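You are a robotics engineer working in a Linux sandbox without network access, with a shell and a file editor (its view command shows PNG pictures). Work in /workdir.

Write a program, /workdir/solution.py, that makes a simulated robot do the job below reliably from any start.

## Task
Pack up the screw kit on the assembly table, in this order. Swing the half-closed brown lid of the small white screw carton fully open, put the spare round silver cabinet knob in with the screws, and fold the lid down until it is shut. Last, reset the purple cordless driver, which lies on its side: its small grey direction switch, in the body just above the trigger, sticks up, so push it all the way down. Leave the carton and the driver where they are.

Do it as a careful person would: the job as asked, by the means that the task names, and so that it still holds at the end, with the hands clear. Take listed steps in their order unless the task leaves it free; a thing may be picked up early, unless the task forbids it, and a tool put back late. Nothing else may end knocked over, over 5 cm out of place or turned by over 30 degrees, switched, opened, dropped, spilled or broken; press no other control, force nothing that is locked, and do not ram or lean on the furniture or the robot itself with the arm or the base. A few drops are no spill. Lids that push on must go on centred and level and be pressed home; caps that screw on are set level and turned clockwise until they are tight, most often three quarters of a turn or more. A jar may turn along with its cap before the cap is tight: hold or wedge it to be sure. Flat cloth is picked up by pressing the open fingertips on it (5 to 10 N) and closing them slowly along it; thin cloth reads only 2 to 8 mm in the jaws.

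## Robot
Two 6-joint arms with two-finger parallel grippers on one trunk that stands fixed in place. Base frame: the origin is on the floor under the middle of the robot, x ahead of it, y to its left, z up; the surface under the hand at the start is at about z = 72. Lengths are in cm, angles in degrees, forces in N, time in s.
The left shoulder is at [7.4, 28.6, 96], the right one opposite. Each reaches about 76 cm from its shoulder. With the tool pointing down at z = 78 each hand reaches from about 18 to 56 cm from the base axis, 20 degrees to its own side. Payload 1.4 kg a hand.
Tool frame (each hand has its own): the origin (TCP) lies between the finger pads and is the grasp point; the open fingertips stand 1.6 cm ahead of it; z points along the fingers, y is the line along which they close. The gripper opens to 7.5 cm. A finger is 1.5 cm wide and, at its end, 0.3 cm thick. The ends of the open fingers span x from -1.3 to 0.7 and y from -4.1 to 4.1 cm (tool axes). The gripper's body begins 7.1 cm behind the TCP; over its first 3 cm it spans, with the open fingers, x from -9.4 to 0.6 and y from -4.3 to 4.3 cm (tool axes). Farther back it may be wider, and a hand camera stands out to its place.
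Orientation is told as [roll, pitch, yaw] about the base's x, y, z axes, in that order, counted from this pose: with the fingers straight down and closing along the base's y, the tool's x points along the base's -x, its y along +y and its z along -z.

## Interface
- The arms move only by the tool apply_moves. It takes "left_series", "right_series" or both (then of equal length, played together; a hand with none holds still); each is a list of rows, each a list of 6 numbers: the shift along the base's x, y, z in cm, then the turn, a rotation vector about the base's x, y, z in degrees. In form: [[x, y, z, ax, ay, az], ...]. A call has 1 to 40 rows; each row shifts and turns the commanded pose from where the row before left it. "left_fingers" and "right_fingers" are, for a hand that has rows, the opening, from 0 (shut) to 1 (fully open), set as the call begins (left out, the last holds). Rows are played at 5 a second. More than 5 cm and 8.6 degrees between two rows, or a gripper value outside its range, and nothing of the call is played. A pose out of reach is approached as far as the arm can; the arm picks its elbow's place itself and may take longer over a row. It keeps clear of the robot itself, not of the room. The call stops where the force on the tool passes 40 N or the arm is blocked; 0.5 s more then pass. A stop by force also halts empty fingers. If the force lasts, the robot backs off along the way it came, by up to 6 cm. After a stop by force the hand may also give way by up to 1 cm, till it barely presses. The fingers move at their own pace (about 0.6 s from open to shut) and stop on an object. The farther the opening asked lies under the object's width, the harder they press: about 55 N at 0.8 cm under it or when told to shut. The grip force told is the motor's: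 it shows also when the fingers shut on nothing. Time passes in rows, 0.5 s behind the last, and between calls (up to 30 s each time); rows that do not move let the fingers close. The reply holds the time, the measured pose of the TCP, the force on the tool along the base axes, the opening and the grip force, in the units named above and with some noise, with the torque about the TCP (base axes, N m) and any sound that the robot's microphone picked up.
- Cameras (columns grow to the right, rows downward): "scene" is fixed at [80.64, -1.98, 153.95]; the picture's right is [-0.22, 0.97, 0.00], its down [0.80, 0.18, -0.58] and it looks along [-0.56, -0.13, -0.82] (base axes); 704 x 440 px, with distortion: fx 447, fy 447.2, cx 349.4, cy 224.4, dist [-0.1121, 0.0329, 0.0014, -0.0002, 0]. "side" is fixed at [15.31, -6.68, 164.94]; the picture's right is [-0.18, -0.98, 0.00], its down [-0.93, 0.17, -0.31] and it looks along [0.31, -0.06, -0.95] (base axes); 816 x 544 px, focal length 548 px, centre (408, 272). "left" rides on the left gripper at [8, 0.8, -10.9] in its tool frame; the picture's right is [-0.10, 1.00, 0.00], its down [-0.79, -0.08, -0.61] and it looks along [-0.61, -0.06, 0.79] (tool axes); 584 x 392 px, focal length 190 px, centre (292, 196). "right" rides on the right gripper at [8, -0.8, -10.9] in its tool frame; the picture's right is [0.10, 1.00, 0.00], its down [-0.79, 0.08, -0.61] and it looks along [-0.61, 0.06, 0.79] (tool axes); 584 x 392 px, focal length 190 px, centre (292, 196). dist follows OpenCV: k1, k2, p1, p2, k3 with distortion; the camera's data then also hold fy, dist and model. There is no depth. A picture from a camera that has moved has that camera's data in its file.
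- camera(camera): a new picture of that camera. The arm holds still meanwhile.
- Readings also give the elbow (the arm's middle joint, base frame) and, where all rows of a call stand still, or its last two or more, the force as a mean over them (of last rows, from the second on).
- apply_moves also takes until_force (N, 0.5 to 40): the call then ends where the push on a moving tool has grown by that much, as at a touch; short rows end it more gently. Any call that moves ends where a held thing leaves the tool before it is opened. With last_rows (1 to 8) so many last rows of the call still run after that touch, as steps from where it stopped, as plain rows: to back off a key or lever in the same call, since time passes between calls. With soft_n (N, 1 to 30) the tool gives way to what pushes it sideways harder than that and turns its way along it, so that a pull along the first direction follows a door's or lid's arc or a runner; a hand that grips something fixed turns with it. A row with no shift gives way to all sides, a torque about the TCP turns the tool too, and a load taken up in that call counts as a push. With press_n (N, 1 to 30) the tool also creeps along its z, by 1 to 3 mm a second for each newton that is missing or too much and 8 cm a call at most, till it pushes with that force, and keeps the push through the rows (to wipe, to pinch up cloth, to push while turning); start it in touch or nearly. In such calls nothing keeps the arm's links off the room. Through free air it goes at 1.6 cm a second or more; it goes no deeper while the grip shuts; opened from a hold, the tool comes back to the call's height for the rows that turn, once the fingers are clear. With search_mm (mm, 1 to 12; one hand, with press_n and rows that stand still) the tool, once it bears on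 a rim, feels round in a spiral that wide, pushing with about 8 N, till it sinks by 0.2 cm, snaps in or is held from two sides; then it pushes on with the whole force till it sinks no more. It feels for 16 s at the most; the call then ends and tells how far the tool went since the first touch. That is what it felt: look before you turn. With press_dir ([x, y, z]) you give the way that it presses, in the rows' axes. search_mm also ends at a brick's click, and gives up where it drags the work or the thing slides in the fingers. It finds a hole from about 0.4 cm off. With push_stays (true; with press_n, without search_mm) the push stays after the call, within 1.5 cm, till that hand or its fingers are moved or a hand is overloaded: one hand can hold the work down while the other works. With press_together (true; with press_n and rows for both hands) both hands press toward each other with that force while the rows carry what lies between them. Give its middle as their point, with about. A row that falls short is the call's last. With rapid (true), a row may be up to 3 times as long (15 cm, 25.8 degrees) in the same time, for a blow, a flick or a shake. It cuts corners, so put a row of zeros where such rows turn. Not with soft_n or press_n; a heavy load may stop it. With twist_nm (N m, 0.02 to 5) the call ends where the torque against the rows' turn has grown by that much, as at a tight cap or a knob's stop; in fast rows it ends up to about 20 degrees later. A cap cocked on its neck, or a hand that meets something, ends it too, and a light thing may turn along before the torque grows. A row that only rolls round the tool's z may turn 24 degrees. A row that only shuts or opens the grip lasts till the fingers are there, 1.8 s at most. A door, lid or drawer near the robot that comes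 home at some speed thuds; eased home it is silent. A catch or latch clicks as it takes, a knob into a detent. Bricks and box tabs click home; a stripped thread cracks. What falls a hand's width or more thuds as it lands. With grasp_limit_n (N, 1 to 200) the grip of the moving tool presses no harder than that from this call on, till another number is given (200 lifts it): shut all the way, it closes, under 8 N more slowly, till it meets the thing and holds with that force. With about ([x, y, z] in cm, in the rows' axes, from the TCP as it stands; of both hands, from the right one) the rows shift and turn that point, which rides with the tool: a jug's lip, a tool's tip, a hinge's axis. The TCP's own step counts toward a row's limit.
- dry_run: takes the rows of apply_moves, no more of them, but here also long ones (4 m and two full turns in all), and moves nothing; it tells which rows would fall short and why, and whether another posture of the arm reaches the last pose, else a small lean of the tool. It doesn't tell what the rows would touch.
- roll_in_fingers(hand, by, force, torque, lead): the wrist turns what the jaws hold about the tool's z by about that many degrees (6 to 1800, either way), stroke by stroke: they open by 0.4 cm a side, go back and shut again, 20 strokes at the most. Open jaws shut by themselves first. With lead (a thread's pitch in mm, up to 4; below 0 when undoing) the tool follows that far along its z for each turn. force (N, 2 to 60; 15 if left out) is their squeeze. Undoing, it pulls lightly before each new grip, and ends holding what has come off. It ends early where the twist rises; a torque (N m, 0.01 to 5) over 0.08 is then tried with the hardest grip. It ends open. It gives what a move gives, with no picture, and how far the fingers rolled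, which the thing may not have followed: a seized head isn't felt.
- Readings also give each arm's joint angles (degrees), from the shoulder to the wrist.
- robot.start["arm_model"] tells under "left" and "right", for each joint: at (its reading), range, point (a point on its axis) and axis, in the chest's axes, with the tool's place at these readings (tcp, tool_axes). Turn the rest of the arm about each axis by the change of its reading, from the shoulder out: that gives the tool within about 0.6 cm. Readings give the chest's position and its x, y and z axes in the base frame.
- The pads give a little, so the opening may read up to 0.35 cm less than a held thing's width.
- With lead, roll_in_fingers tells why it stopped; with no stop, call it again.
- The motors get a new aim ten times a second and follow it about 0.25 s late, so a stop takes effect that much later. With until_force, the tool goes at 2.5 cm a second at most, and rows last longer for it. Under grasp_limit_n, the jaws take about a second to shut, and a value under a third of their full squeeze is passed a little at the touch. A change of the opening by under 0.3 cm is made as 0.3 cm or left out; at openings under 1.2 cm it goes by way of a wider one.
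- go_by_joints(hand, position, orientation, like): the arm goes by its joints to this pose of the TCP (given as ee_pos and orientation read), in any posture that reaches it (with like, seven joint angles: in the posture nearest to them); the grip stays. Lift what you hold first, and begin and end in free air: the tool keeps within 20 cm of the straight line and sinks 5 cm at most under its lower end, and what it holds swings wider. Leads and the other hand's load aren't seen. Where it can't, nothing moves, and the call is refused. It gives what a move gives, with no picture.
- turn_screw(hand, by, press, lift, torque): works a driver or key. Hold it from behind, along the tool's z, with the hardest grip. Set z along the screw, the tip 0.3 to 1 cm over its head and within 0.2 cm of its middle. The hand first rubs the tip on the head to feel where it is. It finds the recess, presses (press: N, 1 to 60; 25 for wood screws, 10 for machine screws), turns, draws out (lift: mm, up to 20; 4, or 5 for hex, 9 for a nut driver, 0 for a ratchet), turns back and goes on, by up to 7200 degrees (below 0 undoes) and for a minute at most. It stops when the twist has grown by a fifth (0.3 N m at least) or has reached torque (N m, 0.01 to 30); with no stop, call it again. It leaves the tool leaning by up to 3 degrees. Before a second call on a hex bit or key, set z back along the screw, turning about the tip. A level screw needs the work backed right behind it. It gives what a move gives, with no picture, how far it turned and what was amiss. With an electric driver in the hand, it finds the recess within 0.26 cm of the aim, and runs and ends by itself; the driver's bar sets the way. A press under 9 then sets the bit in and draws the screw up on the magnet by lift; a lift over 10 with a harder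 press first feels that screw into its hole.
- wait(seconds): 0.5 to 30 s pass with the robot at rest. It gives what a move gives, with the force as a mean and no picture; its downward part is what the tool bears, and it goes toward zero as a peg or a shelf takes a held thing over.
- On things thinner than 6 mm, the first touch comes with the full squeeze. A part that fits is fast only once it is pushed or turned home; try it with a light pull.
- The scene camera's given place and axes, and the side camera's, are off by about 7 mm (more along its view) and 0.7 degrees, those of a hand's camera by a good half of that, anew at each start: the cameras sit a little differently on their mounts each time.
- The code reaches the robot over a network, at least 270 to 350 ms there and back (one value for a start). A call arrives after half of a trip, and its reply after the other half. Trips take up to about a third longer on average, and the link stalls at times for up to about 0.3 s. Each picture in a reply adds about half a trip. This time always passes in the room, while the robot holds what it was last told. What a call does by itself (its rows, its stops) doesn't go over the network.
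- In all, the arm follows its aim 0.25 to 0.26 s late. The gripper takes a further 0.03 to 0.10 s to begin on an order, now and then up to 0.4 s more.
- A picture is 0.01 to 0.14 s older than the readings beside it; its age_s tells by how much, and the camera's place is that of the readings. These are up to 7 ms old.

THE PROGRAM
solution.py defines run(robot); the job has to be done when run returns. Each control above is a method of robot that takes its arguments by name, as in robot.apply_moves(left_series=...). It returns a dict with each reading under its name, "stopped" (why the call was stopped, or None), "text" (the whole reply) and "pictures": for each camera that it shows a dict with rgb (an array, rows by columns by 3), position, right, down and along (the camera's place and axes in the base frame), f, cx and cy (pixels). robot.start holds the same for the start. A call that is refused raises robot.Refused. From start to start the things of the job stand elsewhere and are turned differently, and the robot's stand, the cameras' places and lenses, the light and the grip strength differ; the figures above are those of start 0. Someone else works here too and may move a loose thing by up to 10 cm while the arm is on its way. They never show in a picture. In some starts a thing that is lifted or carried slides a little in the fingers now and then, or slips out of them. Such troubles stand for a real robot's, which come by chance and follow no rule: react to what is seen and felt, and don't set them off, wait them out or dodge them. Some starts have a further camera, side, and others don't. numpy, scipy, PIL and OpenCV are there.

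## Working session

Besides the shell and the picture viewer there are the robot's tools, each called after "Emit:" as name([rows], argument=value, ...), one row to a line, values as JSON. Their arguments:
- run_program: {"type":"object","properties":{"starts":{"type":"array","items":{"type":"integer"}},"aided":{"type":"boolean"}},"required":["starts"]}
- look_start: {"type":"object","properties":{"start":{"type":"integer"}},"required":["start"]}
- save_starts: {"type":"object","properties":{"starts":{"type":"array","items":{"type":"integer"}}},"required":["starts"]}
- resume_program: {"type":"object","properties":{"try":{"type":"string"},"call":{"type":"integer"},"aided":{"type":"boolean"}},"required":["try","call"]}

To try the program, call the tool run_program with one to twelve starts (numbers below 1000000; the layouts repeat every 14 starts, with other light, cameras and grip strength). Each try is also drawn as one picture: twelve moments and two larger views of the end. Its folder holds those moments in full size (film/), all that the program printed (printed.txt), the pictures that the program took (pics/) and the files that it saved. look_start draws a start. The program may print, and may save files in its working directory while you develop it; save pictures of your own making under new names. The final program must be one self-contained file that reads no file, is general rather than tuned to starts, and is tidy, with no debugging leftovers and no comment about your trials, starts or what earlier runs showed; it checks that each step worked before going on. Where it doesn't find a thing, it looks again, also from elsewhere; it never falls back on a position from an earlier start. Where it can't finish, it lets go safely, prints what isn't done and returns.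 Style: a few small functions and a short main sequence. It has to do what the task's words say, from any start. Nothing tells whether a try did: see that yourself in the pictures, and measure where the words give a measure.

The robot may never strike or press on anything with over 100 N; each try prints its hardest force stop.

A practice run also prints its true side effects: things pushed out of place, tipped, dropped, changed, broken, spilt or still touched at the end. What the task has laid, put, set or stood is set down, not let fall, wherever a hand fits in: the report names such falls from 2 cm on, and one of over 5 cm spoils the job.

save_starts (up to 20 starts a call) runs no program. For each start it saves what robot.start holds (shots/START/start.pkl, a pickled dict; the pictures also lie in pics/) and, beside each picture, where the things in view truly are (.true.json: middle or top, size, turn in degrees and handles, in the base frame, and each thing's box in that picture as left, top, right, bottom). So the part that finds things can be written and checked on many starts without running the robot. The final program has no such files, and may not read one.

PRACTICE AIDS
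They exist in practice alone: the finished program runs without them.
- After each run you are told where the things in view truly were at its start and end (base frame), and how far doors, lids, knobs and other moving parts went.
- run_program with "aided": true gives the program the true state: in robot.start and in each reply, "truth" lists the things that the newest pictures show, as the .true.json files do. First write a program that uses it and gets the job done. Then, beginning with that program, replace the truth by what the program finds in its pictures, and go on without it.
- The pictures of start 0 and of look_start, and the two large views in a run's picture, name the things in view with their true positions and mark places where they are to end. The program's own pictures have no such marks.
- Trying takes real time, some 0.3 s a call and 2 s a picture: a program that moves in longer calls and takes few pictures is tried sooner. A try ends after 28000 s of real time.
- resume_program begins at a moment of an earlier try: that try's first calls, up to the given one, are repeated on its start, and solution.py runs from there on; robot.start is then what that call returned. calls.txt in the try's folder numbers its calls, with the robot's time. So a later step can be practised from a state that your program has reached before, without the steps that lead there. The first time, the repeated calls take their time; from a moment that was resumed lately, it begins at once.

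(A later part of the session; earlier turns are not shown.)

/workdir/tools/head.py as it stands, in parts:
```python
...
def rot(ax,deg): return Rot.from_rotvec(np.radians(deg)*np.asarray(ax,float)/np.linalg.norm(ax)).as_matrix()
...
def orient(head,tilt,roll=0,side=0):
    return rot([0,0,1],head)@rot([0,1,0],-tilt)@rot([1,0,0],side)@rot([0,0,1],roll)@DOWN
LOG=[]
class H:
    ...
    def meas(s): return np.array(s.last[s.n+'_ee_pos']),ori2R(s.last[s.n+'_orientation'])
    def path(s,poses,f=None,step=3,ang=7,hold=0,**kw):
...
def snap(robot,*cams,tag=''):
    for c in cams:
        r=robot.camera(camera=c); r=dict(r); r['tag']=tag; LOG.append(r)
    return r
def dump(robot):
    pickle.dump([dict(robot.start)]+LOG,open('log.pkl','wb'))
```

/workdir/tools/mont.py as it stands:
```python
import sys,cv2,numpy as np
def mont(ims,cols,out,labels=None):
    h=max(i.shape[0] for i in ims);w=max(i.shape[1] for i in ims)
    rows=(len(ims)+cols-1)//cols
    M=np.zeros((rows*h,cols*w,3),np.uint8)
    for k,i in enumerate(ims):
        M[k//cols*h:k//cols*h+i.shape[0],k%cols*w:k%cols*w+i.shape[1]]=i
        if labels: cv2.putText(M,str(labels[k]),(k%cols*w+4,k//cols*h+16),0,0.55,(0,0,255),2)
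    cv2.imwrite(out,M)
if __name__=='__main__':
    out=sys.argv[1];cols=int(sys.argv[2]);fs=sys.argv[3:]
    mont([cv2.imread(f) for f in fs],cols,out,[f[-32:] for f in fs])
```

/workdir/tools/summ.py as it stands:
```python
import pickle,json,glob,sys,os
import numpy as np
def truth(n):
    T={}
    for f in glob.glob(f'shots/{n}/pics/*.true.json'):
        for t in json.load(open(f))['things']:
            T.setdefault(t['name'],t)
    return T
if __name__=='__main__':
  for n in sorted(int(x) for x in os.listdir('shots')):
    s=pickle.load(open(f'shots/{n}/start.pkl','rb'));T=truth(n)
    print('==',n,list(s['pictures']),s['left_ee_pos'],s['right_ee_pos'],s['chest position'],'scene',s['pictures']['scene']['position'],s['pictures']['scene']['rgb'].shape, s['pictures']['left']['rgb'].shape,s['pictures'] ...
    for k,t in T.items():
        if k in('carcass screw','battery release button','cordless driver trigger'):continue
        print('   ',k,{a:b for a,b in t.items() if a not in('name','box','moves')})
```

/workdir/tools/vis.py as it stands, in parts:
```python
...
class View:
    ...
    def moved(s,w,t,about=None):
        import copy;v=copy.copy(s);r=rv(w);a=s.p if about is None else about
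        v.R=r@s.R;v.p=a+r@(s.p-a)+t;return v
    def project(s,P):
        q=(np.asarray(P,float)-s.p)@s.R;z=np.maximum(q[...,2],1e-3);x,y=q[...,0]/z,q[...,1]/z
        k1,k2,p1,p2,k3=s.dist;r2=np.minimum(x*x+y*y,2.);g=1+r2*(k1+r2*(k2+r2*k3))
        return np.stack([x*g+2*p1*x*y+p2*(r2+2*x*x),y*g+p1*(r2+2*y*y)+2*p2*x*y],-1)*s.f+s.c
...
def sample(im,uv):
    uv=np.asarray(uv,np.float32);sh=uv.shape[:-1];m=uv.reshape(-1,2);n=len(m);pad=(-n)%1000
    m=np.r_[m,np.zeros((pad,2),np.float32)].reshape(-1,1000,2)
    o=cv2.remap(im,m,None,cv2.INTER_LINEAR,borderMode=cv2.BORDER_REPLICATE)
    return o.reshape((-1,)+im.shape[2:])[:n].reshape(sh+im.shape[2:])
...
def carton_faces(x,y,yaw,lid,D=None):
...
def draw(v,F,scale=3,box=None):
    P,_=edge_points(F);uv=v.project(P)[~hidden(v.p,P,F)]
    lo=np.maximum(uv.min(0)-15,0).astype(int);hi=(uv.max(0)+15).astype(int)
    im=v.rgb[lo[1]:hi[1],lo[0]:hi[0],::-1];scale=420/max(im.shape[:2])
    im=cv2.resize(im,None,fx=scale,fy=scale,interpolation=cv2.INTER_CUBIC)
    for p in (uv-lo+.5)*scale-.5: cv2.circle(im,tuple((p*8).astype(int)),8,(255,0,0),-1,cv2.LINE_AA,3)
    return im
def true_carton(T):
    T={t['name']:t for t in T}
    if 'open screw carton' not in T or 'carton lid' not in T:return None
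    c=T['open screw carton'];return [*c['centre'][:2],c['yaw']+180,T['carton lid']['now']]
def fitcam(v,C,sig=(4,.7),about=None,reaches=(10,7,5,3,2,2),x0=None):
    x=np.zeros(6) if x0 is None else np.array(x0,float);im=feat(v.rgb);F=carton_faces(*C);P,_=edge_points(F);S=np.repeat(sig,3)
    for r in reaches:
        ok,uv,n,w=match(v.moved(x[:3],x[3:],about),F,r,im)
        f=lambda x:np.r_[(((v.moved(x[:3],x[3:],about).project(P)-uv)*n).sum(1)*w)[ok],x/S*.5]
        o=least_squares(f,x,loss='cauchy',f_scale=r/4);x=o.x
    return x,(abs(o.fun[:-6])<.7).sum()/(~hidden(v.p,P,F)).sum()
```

View /workdir/view/a.png

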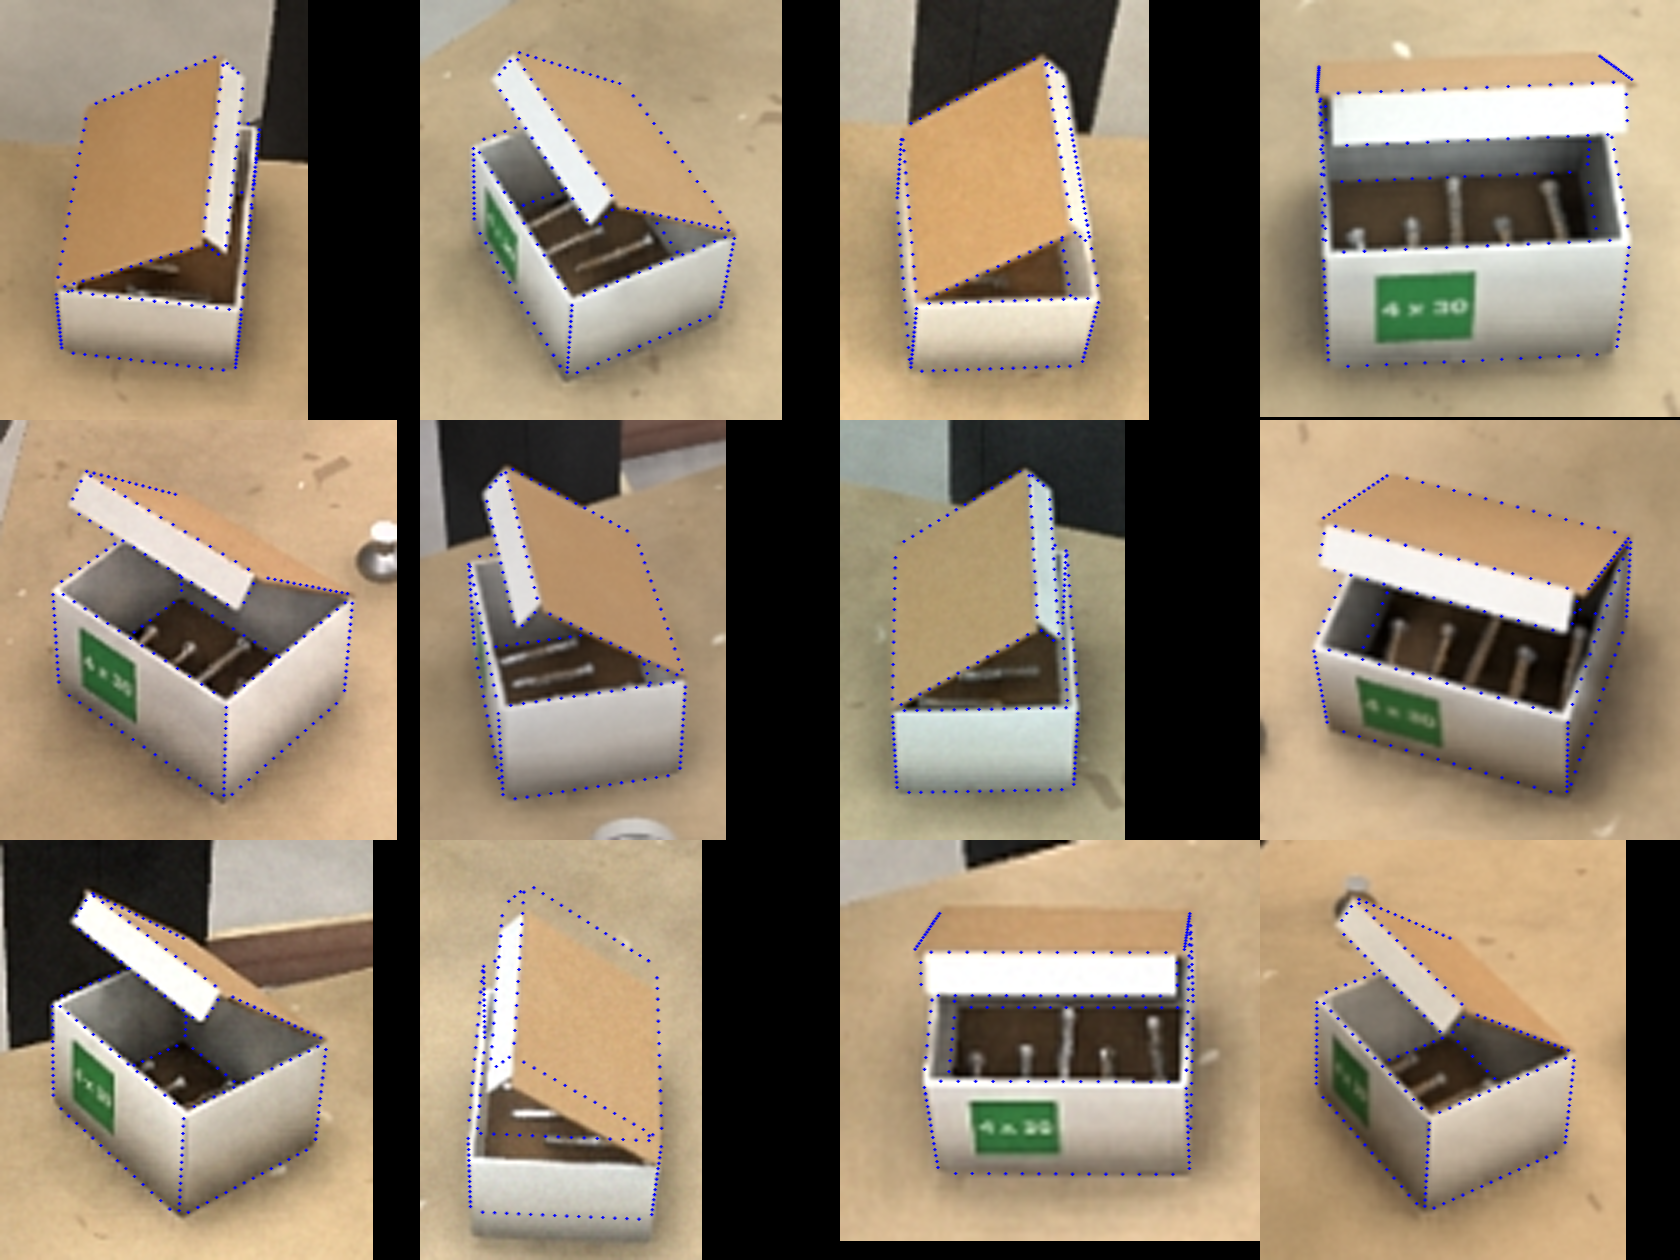

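```bash
cd /workdir; cat > /tmp/t.py <<'E'
import sys;sys.path.insert(0,'tools')
from vis import *
from mont import mont
from summ import truth
L=pickle.load(open('runs/002_start0/log.pkl','rb'))
def tool(v,hand):
    sg=1 if hand=='left' else -1
    Rc=np.array([[-.1*sg,1,0],[-.79,-.08*sg,-.61],[-.61,-.06*sg,.79]]).T
    u,_,vt=np.linalg.svd(Rc);Rt=v.R@(u@vt).T
    return v.p-Rt@[8,.8*sg,-10.9],Rt
ims=[];C=[37,-10.5,96,39.8]
rng=np.random.default_rng(0)
def go(p,hand,C,lab):
    v=View(p);t,Rt=tool(v,hand)
    res=[fitcam(v,C,(3,.6),t,x0=[*rng.normal(0,2.5,3),0,0,0],reaches=(8,5,3,2,2)) for k in range(30)]
    x,q=max(res,key=lambda t:t[1])
    print(lab,hand,t.round(1),'rot',x[:3].round(1),'tool',(Rt.T@x[:3]).round(1),'shift',x[3:].round(2),round(q,2))
    ims.append(draw(v.moved(x[:3],x[3:],t),carton_faces(*C)))
for i in(0,1,4,7,10,31,33):
    for h in('left','right'):
        if h in L[i]['pictures']:go(L[i]['pictures'][h],h,C[:3]+[39.8 if i<28 else 32.1],i)
for n in(2,3,4,5,7):
    s=pickle.load(open(f'shots/{n}/start.pkl','rb'));C=true_carton(truth(n).values())
    for h in('left','right'):go(s['pictures'][h],h,C,f's{n}')
mont(ims[:12],4,'view/a.png')
E
time python3 /tmp/t.py
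```

```text
0 left [ 26.9   4.6 100.6] rot [-0.6  0.3  1.7] tool [ 0.6  0.3 -1.7] shift [-1.41 -1.26  1.72] 0.64
0 right [ 31.7 -23.3 100.5] rot [ 0.7 -0.3  1.1] tool [-0.7 -0.3 -1.1] shift [ 0.09 -0.04  0.84] 0.73
1 left [ 30.2  25.  100.1] rot [-3.2 -3.   0. ] tool [ 3.2 -3.  -0.6] shift [-1.1  -0.26 -0.71] 0.77
4 right [ 32.9 -12.   94.3] rot [ 1.2 -1.1  0. ] tool [-0.5 -1.6  0. ] shift [-0.53  0.36 -0.04] 0.69
7 right [ 36.7 -11.   92.2] rot [2.6 0.3 0.9] tool [-2.4 -1.  -0.7] shift [-0.47  0.04  0.21] 0.71
10 right [ 37.  -19.9  89.8] rot [ 2.  -1.5  0.2] tool [-1.6 -2.  -0.1] shift [-0.46 -0.08 -0.02] 0.85
31 left [40.3 12.  90.4] rot [-4.1 -1.2 -2.3] tool [ 2.4 -4.2  0.9] shift [-0.43  0.05 -0.4 ] 0.7
33 left [36.3  8.2 91.8] rot [-1.2 -1.5 -1.9] tool [ 1.1 -1.7  1.8] shift [-1.04  0.26  1.15] 0.69
s2 left [ 29.7  15.  100.6] rot [ 2.4  0.4 -2. ] tool [-2.4  0.4  2. ] shift [0.28 0.34 1.73] 0.68
s2 right [ 29.  -16.3 103.2] rot [-0.2 -2.7  2.9] tool [ 0.2 -2.7 -2.9] shift [-0.48 -0.16  0.14] 0.8
s3 left [ 26.3   6.4 100.6] rot [-2.3 -0.7 -0.2] tool [ 2.3 -0.7  0.3] shift [-0.7   1.42 -0.34] 0.83
s3 right [ 28.9 -16.4 100.6] rot [-0.3 -4.4  1.3] tool [ 0.3 -4.4 -1.3] shift [ 0.57  0.97 -1.22] 0.63
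s4 left [ 25.5   9.4 100.6] rot [ 0.5 -1.1 -1.7] tool [-0.5 -1.1  1.8] shift [0.02 0.44 0.58] 0.8
s4 right [ 29.1 -16.1 100.5] rot [ 2.5 -1.4  2.5] tool [-2.5 -1.4 -2.5] shift [ 0.4  -1.46  0.7 ] 0.73
s5 left [ 27.    4.8 100.6] rot [-1.3 -1.3 -1.9] tool [ 1.3 -1.3  1.9] shift [-0.46 -0.39 -0.31] 0.81
s5 right [ 34.  -24.7 100.5] rot [-0.2  0.4  1.7] tool [ 0.2  0.4 -1.7] shift [ 0.23 -0.59  0.27] 0.67
s7 left [ 27.    3.7 100.6] rot [0.9 0.2 2. ] tool [-0.9  0.2 -2. ] shift [-0.01 -2.43  0.36] 0.69
s7 right [ 32.8 -21.8 100.6] rot [-0.6  1.8 -1.4] tool [0.6 1.8 1.4] shift [-0.4  -0.34  0.85] 0.86
real	0m32.081s
user	0m31.067s
sys	0m1.065s
```

View /workdir/view/a.png

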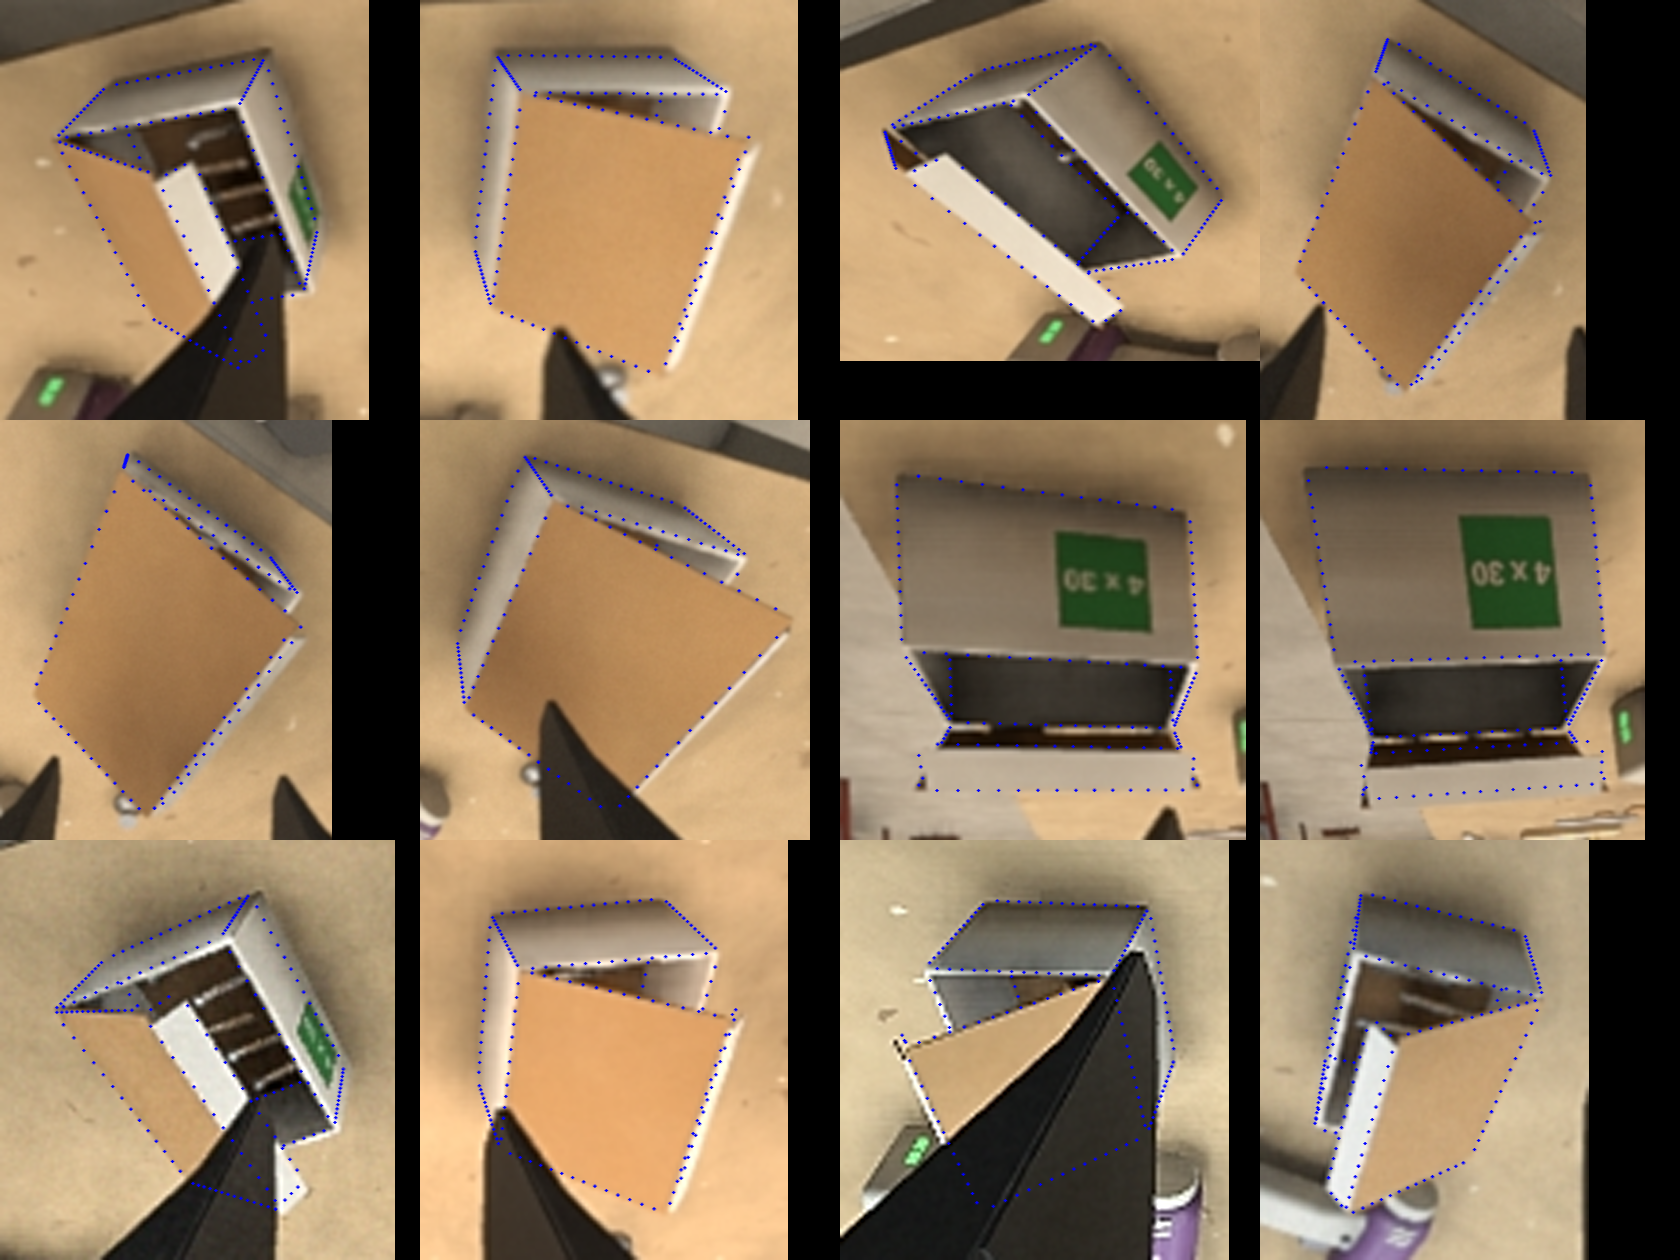

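```bash
cd /workdir; cat > /tmp/body.py <<'E'
def run(robot):
    L,R=H(robot,'left'),H(robot,'right')
    L.go([25,35,102],orient(0,10))
    for f in (1,0):
      for roll in (0,90):
        Rm=orient(30,72)@rot([0,0,1],roll)
        R.go([56,-2,112],Rm,f=f,hold=4); r=snap(robot,'side'); r['pose']=R.meas()
    dump(robot)
E
cat tools/head.py /tmp/body.py > solution.py
```

```text
(no output)
```

Emit:
run_program(starts=[0], aided=true)

```text
start 0: the program ran to its end; ended at 22 s after 9 calls; force stops 0; side effects: none; picture: runs/003_start0/film.png
truly, at the start (base frame, cm): carton lid middle [37.1, -11.3, 83.1], turned to 39.8 degrees (shut 0.0, open 170.0); cabinet knob middle [54.2, -2.0, 73.3], turned 173.0 degrees; open screw carton middle [37.0, -10.5, 75.7], turned -84.0 degrees; cordless driver direction switch middle [62.2, -16.0, 75.5], slid to 0.8 (shut 0.0, open 0.8); carcass screw middle [32.7, -11.9, 72.8], turned -77.0 degrees; carcass screw middle [37.3, -11.8, 72.8], turned -86.0 degrees; carcass screw middle [34.8, -9.8, 72.8], turned -78.0 degrees; carcass screw middle [39.0, -9.4, 72.8], turned -82.0 degrees; carcass screw middle [41.1, -8.7, 72.8], turned -78.0 degrees; battery pack middle [59.0, -29.8, 75.7], turned -18.0 degrees; cordless driver middle [63.4, -19.2, 75.2], turned -18.0 degrees; cordless driver trigger middle [64.4, -18.4, 75.1], slid to -0.0 (shut 0.0, open 0.8); battery release button middle [64.5, -31.8, 75.7], turned to -0.0 degrees (shut 0.0, open 10.0)
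truly, at the end (base frame, cm): carton lid middle [37.1, -11.3, 83.1], turned to 39.8 degrees (shut 0.0, open 170.0); cabinet knob middle [54.2, -2.0, 73.3], turned 173.0 degrees; open screw carton middle [37.0, -10.5, 75.7], turned -84.0 degrees; cordless driver direction switch middle [62.2, -16.0, 75.5], slid to 0.8 (shut 0.0, open 0.8); cordless driver middle [63.4, -19.2, 75.2], turned -18.0 degrees; cordless driver trigger middle [64.4, -18.4, 75.1], slid to -0.0 (shut 0.0, open 0.8); carcass screw middle [41.1, -8.7, 72.8], turned -78.0 degrees; carcass screw middle [39.0, -9.4, 72.8], turned -82.0 degrees; carcass screw middle [37.3, -11.8, 72.8], turned -86.0 degrees; cordless driver chuck middle [74.5, -16.5, 74.9], turned to -0.0 degrees (shut 0.0, open 360.0)
truly, parts that move: carton lid turns from 0 (shut) to 170 (open) degrees: 39.8 at the start, 39.8 to 39.8 on the way, 39.8 at the end; cordless driver direction switch slides from 0 (shut) to 8 (open) mm: 8 at the start, 8 to 8 on the way, 8 at the end; cordless driver trigger slides from 0 (shut) to 8 (open) mm: -0 at the start, -0 to -0 on the way, -0 at the end; battery release button turns from 0 (shut) to 10 (open) degrees: -0 at the start, -0 to -0 on the way, -0 at the end; cordless driver chuck turns from 0 (shut) to 360 (open) degrees: -0 at the start, -0 to -0 on the way, -0 at the end
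left cmd [ 25.  35. 102.] err [ 0.09 -0.05 -0.17] [ 0.3  0.7 -0. ] F [-0.8, -2.1, -1.7] gap 7.51 stop None [] t 2.9
right cmd [ 56.  -2. 112.] err [-0.36 -0.31  0.03] [ 0.   0.5 -0.3] F [-2.5, -1.8, -0.3] gap 7.51 stop None [] t 7.0
right cmd [ 56.  -2. 112.] err [ 0.13  0.27 -0.67] [-0.6  0.7  0.1] F [3.4, 2.9, 1.0] gap 7.51 stop None [] t 11.7
right cmd [ 56.  -2. 112.] err [-0.17 -0.03  0.32] [0.4 0.  0.1] F [-4.4, -3.0, -2.4] gap 0.0 stop None [] t 16.4
right cmd [ 56.  -2. 112.] err [ 0.06  0.25 -0.53] [-0.7  0.3  0.1] F [2.9, 2.0, 1.4] gap 0.0 stop None [] t 21.2
```

```bash
cd /workdir; cat > /tmp/t.py <<'E'
import sys;sys.path.insert(0,'tools')
from vis import *
from mont import mont
L=pickle.load(open('runs/003_start0/log.pkl','rb'))
ims=[]
for k,r in enumerate(L[1:]):
    v=View(r['pictures']['side']);p,R=r['pose']
    s=20
    a,z=np.meshgrid(np.arange(-16,16,1/s),np.arange(4,-30,-1/s))
    P=p+z[...,None]*R[:,2]+(a[...,None]*R[:,1] if k%2==0 else a[...,None]*R[:,0])
    if k%2==0:P=P-2*R[:,0]
    im=(255*(sample(v.rgb,v.project(P))[...,::-1]/255.)**.6).astype('uint8').copy()
    for i in range(-16,17,2):
        cv2.line(im,((i+16)*s,0),((i+16)*s,999),(0,0,255) if i==0 else (255,200,0),1);cv2.putText(im,str(i),((i+16)*s,14),0,.45,(0,0,0),1)
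    for i in range(4,-31,-2):
        cv2.line(im,(0,(4-i)*s),(999,(4-i)*s),(0,0,255) if i==0 else (255,200,0),1);cv2.putText(im,str(i),(0,(4-i)*s),0,.45,(0,0,0),1)
    ims.append(im)
mont(ims,2,'view/a.png')
E
python3 /tmp/t.py
```

```text
(no output)
```

View /workdir/view/a.png

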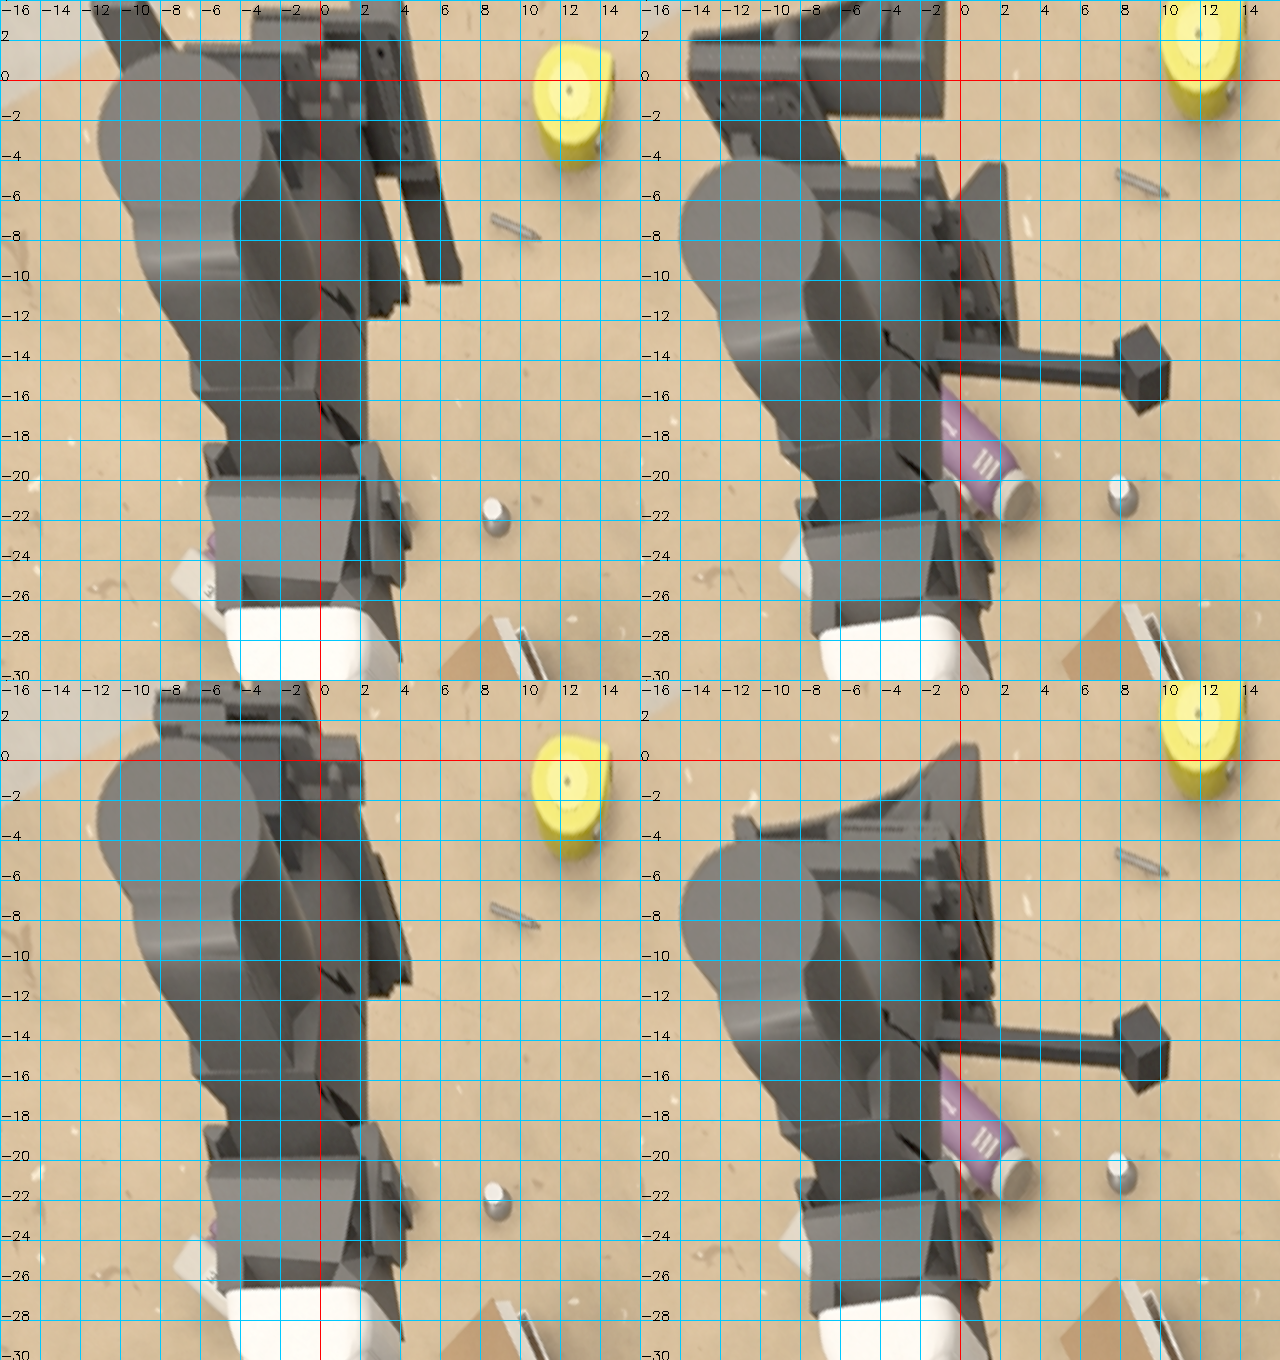

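```bash
cd /workdir; cat > /tmp/body.py <<'E'
def run(robot):
    L,R=H(robot,'left'),H(robot,'right')
    L.go([22,42,102],orient(30,10))
    p=np.array([42,4,108.]);d=p-robot.start['pictures']['side']['position'];d/=np.linalg.norm(d)
    z=np.array([.2,1,0]);z=z-d*(z@d);z/=np.linalg.norm(z)
    R0=np.c_[d,np.cross(z,d),z]
    for f in (1,0):
      for roll in (0,90):
        R.go(p,R0@rot([0,0,1],roll),f=f,hold=4); r=snap(robot,'side'); r['pose']=R.meas()
    dump(robot)
E
cat tools/head.py /tmp/body.py > solution.py
```

```text
(no output)
```

Emit:
run_program(starts=[0], aided=true)

```text
start 0: the program ran to its end; ended at 24 s after 9 calls; force stops 0; side effects: none; picture: runs/004_start0/film.png
truly, at the start (base frame, cm): carton lid middle [37.1, -11.3, 83.1], turned to 39.8 degrees (shut 0.0, open 170.0); cabinet knob middle [54.2, -2.0, 73.3], turned 173.0 degrees; open screw carton middle [37.0, -10.5, 75.7], turned -84.0 degrees; cordless driver direction switch middle [62.2, -16.0, 75.5], slid to 0.8 (shut 0.0, open 0.8); carcass screw middle [32.7, -11.9, 72.8], turned -77.0 degrees; carcass screw middle [37.3, -11.8, 72.8], turned -86.0 degrees; carcass screw middle [34.8, -9.8, 72.8], turned -78.0 degrees; carcass screw middle [39.0, -9.4, 72.8], turned -82.0 degrees; carcass screw middle [41.1, -8.7, 72.8], turned -78.0 degrees; battery pack middle [59.0, -29.8, 75.7], turned -18.0 degrees; cordless driver middle [63.4, -19.2, 75.2], turned -18.0 degrees; cordless driver trigger middle [64.4, -18.4, 75.1], slid to -0.0 (shut 0.0, open 0.8); battery release button middle [64.5, -31.8, 75.7], turned to -0.0 degrees (shut 0.0, open 10.0)
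truly, at the end (base frame, cm): carton lid middle [37.1, -11.3, 83.1], turned to 39.8 degrees (shut 0.0, open 170.0); cabinet knob middle [54.2, -2.0, 73.3], turned 173.0 degrees; open screw carton middle [37.0, -10.5, 75.7], turned -84.0 degrees; cordless driver direction switch middle [62.2, -16.0, 75.5], slid to 0.8 (shut 0.0, open 0.8); carcass screw middle [41.1, -8.7, 72.8], turned -78.0 degrees; carcass screw middle [39.0, -9.4, 72.8], turned -82.0 degrees; carcass screw middle [34.8, -9.8, 72.8], turned -78.0 degrees; carcass screw middle [37.3, -11.8, 72.8], turned -86.0 degrees; carcass screw middle [32.7, -11.9, 72.8], turned -77.0 degrees
truly, parts that move: carton lid turns from 0 (shut) to 170 (open) degrees: 39.8 at the start, 39.8 to 39.8 on the way, 39.8 at the end; cordless driver direction switch slides from 0 (shut) to 8 (open) mm: 8 at the start, 8 to 8 on the way, 8 at the end; cordless driver trigger slides from 0 (shut) to 8 (open) mm: -0 at the start, -0 to -0 on the way, -0 at the end; battery release button turns from 0 (shut) to 10 (open) degrees: -0 at the start, -0 to -0 on the way, -0 at the end
left cmd [ 22.  42. 102.] err [-0.18 -0.25 -0.04] [ 0.1  0.5 -0.1] F [-3.9, -2.5, -4.8] gap 7.51 stop None [] t 3.5
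right cmd [ 42.   4. 108.] err [ 0.05 -0.31  0.12] [-0.2  0.3 -0.7] F [-2.8, -1.8, 1.6] gap 7.51 stop None [] t 9.2
right cmd [ 42.   4. 108.] err [-0.14  0.03  0.24] [-0.1 -0.5 -0.1] F [-3.0, 0.3, 0.4] gap 7.51 stop None [] t 14.0
right cmd [ 42.   4. 108.] err [ 0.22  0.02 -0.22] [-0.2  0.7  0.2] F [2.2, 0.9, 0.1] gap 0.0 stop None [] t 18.7
right cmd [ 42.   4. 108.] err [-0.23 -0.02  0.26] [-0.  -0.4 -0.1] F [-3.8, 0.6, 1.3] gap 0.0 stop None [] t 23.4
```

```bash
cd /workdir; sed -i 's/003_start0/004_start0/; s/P=P-2\*R\[:,0\]/P=P/' /tmp/t.py; python3 /tmp/t.py
```

```text
(no output)
```

View /workdir/view/a.png

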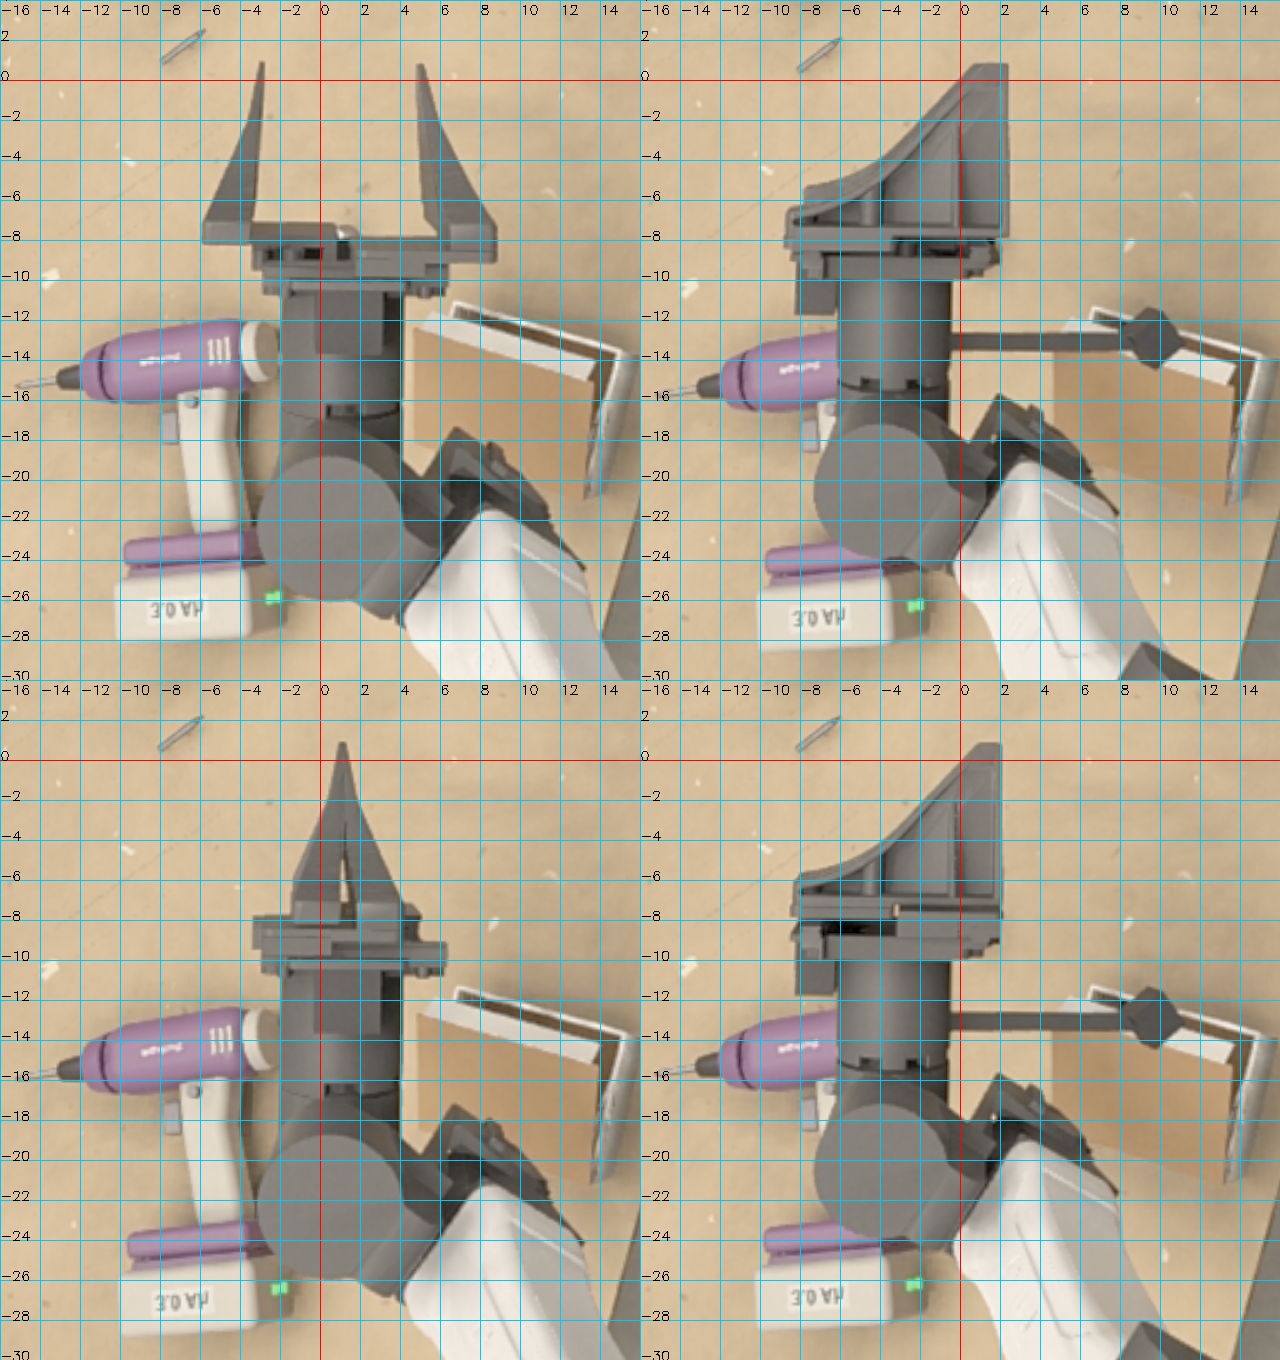

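```bash
cd /workdir; cat > /tmp/body.py <<'E'
def T(robot,name,cam='side'):
    r=snap(robot,cam)
    return {t['name']:t for t in r['truth']}.get(name)
def state(robot,tag):
    r=snap(robot,'side','scene');d={t['name']:t for t in LOG[-2]['truth']+r['truth']}
    c=d.get('open screw carton',{});print('  >>',tag,'lid',d.get('carton lid',{}).get('now'),c.get('centre'),c.get('yaw'),c.get('tilt'),'knob',d.get('cabinet knob',{}).get('centre'),'sw',d.get('cordless driver direction switch',{}).get('now'))
def run(robot):
    L,R=H(robot,'left'),H(robot,'right')
    L.go([22,42,102],orient(30,10))
    d={t['name']:t for t in robot.start['truth']}
    c=d['open screw carton'];C=rot([0,0,1],c['yaw']+180);O=np.array(d['carton lid']['pivot'])
    X,Y,Z=C.T
    W=lambda u,h:O+u*X+h*Z
    pol=lambda r,a:W(r*np.cos(np.radians(a)),r*np.sin(np.radians(a)))
    base=orient(c['yaw']+90,5)
    Rm=rot(Y,25)@base
    print(Rm[:,2],X)
    tcp=lambda p,Rm:(p-1.6*Rm[:,2],Rm)
    R.path([tcp(W(13,14),Rm),tcp(W(12,2),Rm)],f=0);state(robot,'start')
    R.path([tcp(pol(9.5,12),Rm),tcp(pol(8.5,25),Rm),tcp(pol(8,45),Rm)],step=1);state(robot,'45')
    for a0,a1 in((50,95),(100,145),(150,165),(168,171)):
        R.path([tcp(pol(7.5,a),Rm) for a in range(a0,a1+1,5)],step=1);state(robot,a1)
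    R.path([tcp(W(-3,16),Rm)]);state(robot,'free')
    robot.wait(seconds=10);state(robot,'wait')
    # knob
    k=np.array(d['cabinet knob']['centre']);Rk=orient(30,20)
    R.path([(k+[0,0,22],Rk),(k+[0,0,6],Rk)],f=.8);snap(robot,'right')
    R.path([(k+[0,0,1.0],Rk)],step=1);snap(robot,'right')
    R.path([],f=0,hold=6,grasp_limit_n=20);snap(robot,'right')
    R.path([(k+[0,0,14],Rk)]);state(robot,'lift');snap(robot,'right')
    Rp=orient(c['yaw']+90,0);g=W(5,0)+2*Y
    R.path([(g+[0,0,8],Rp)]);snap(robot,'right')
    R.path([(g+[0,0,-3.8],Rp)],step=1);snap(robot,'right');state(robot,'in')
    R.path([],f=.55,hold=3);snap(robot,'right')
    R.path([(g+[0,0,14],Rp)],step=2);state(robot,'placed');snap(robot,'right')
    # pinch
    def flap(a):
        Rf=rot(Y,180-a)@orient(c['yaw']+90,5)
        Rf=rot(Y,-(180-a))@orient(c['yaw']+90,5)
        r=np.cos(np.radians(a))*X+np.sin(np.radians(a))*Z;n=-np.sin(np.radians(a))*X+np.cos(np.radians(a))*Z
        return tcp(O+10.2*r-.6*n,rot(Y,180-a)@orient(c['yaw']+90,5))
    p,Rf=flap(170);print(Rf[:,2])
    R.path([(p+[0,0,10],Rf),(p-4*Rf[:,2],Rf)],f=.35);snap(robot,'right')
    R.path([(p,Rf)],step=1);snap(robot,'right')
    R.path([],f=0,hold=6,grasp_limit_n=5);state(robot,'pinched');snap(robot,'right')
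    R.path([flap(a) for a in range(165,124,-5)]);state(robot,'raised');snap(robot,'right')
    R.path([],f=.3,hold=3);p,Rf=flap(125);R.path([(p-4*Rf[:,2],Rf),(p-4*Rf[:,2]+[0,0,4],Rf)],step=1);state(robot,'released')
    Rm=rot(Y,-15)@base
    R.path([tcp(W(-10,16),Rm),tcp(W(-11,5),Rm)],f=0);state(robot,'behind')
    for a0,a1 in((140,90),(85,30),(25,10),(5,5),(2,2),(-2,-2),(-5,-5)):
        R.path([tcp(pol(8,a),Rm) for a in range(a0,a1-1,-5)],step=1);state(robot,a1)
    R.path([tcp(W(8,14),Rm)]);state(robot,'free')
    robot.wait(seconds=10);state(robot,'wait')
    s=np.array([62.24,-15.92,77.6]);Rs=orient(14,20,-90)
    R.path([tcp(s+[0,0,14],Rs),tcp(s+[0,0,4],Rs)]);snap(robot,'right')
    for dz in (1.5,.5,0,-.5,-1,-1.5,-2):
        R.path([tcp(s+[0,0,dz],Rs)],step=.5,hold=2);snap(robot,'right');state(robot,dz)
    R.path([tcp(s+[0,0,4],Rs)]);snap(robot,'right');state(robot,'end')
    dump(robot)
E
cat tools/head.py /tmp/body.py > solution.py
```

```text
(no output)
```

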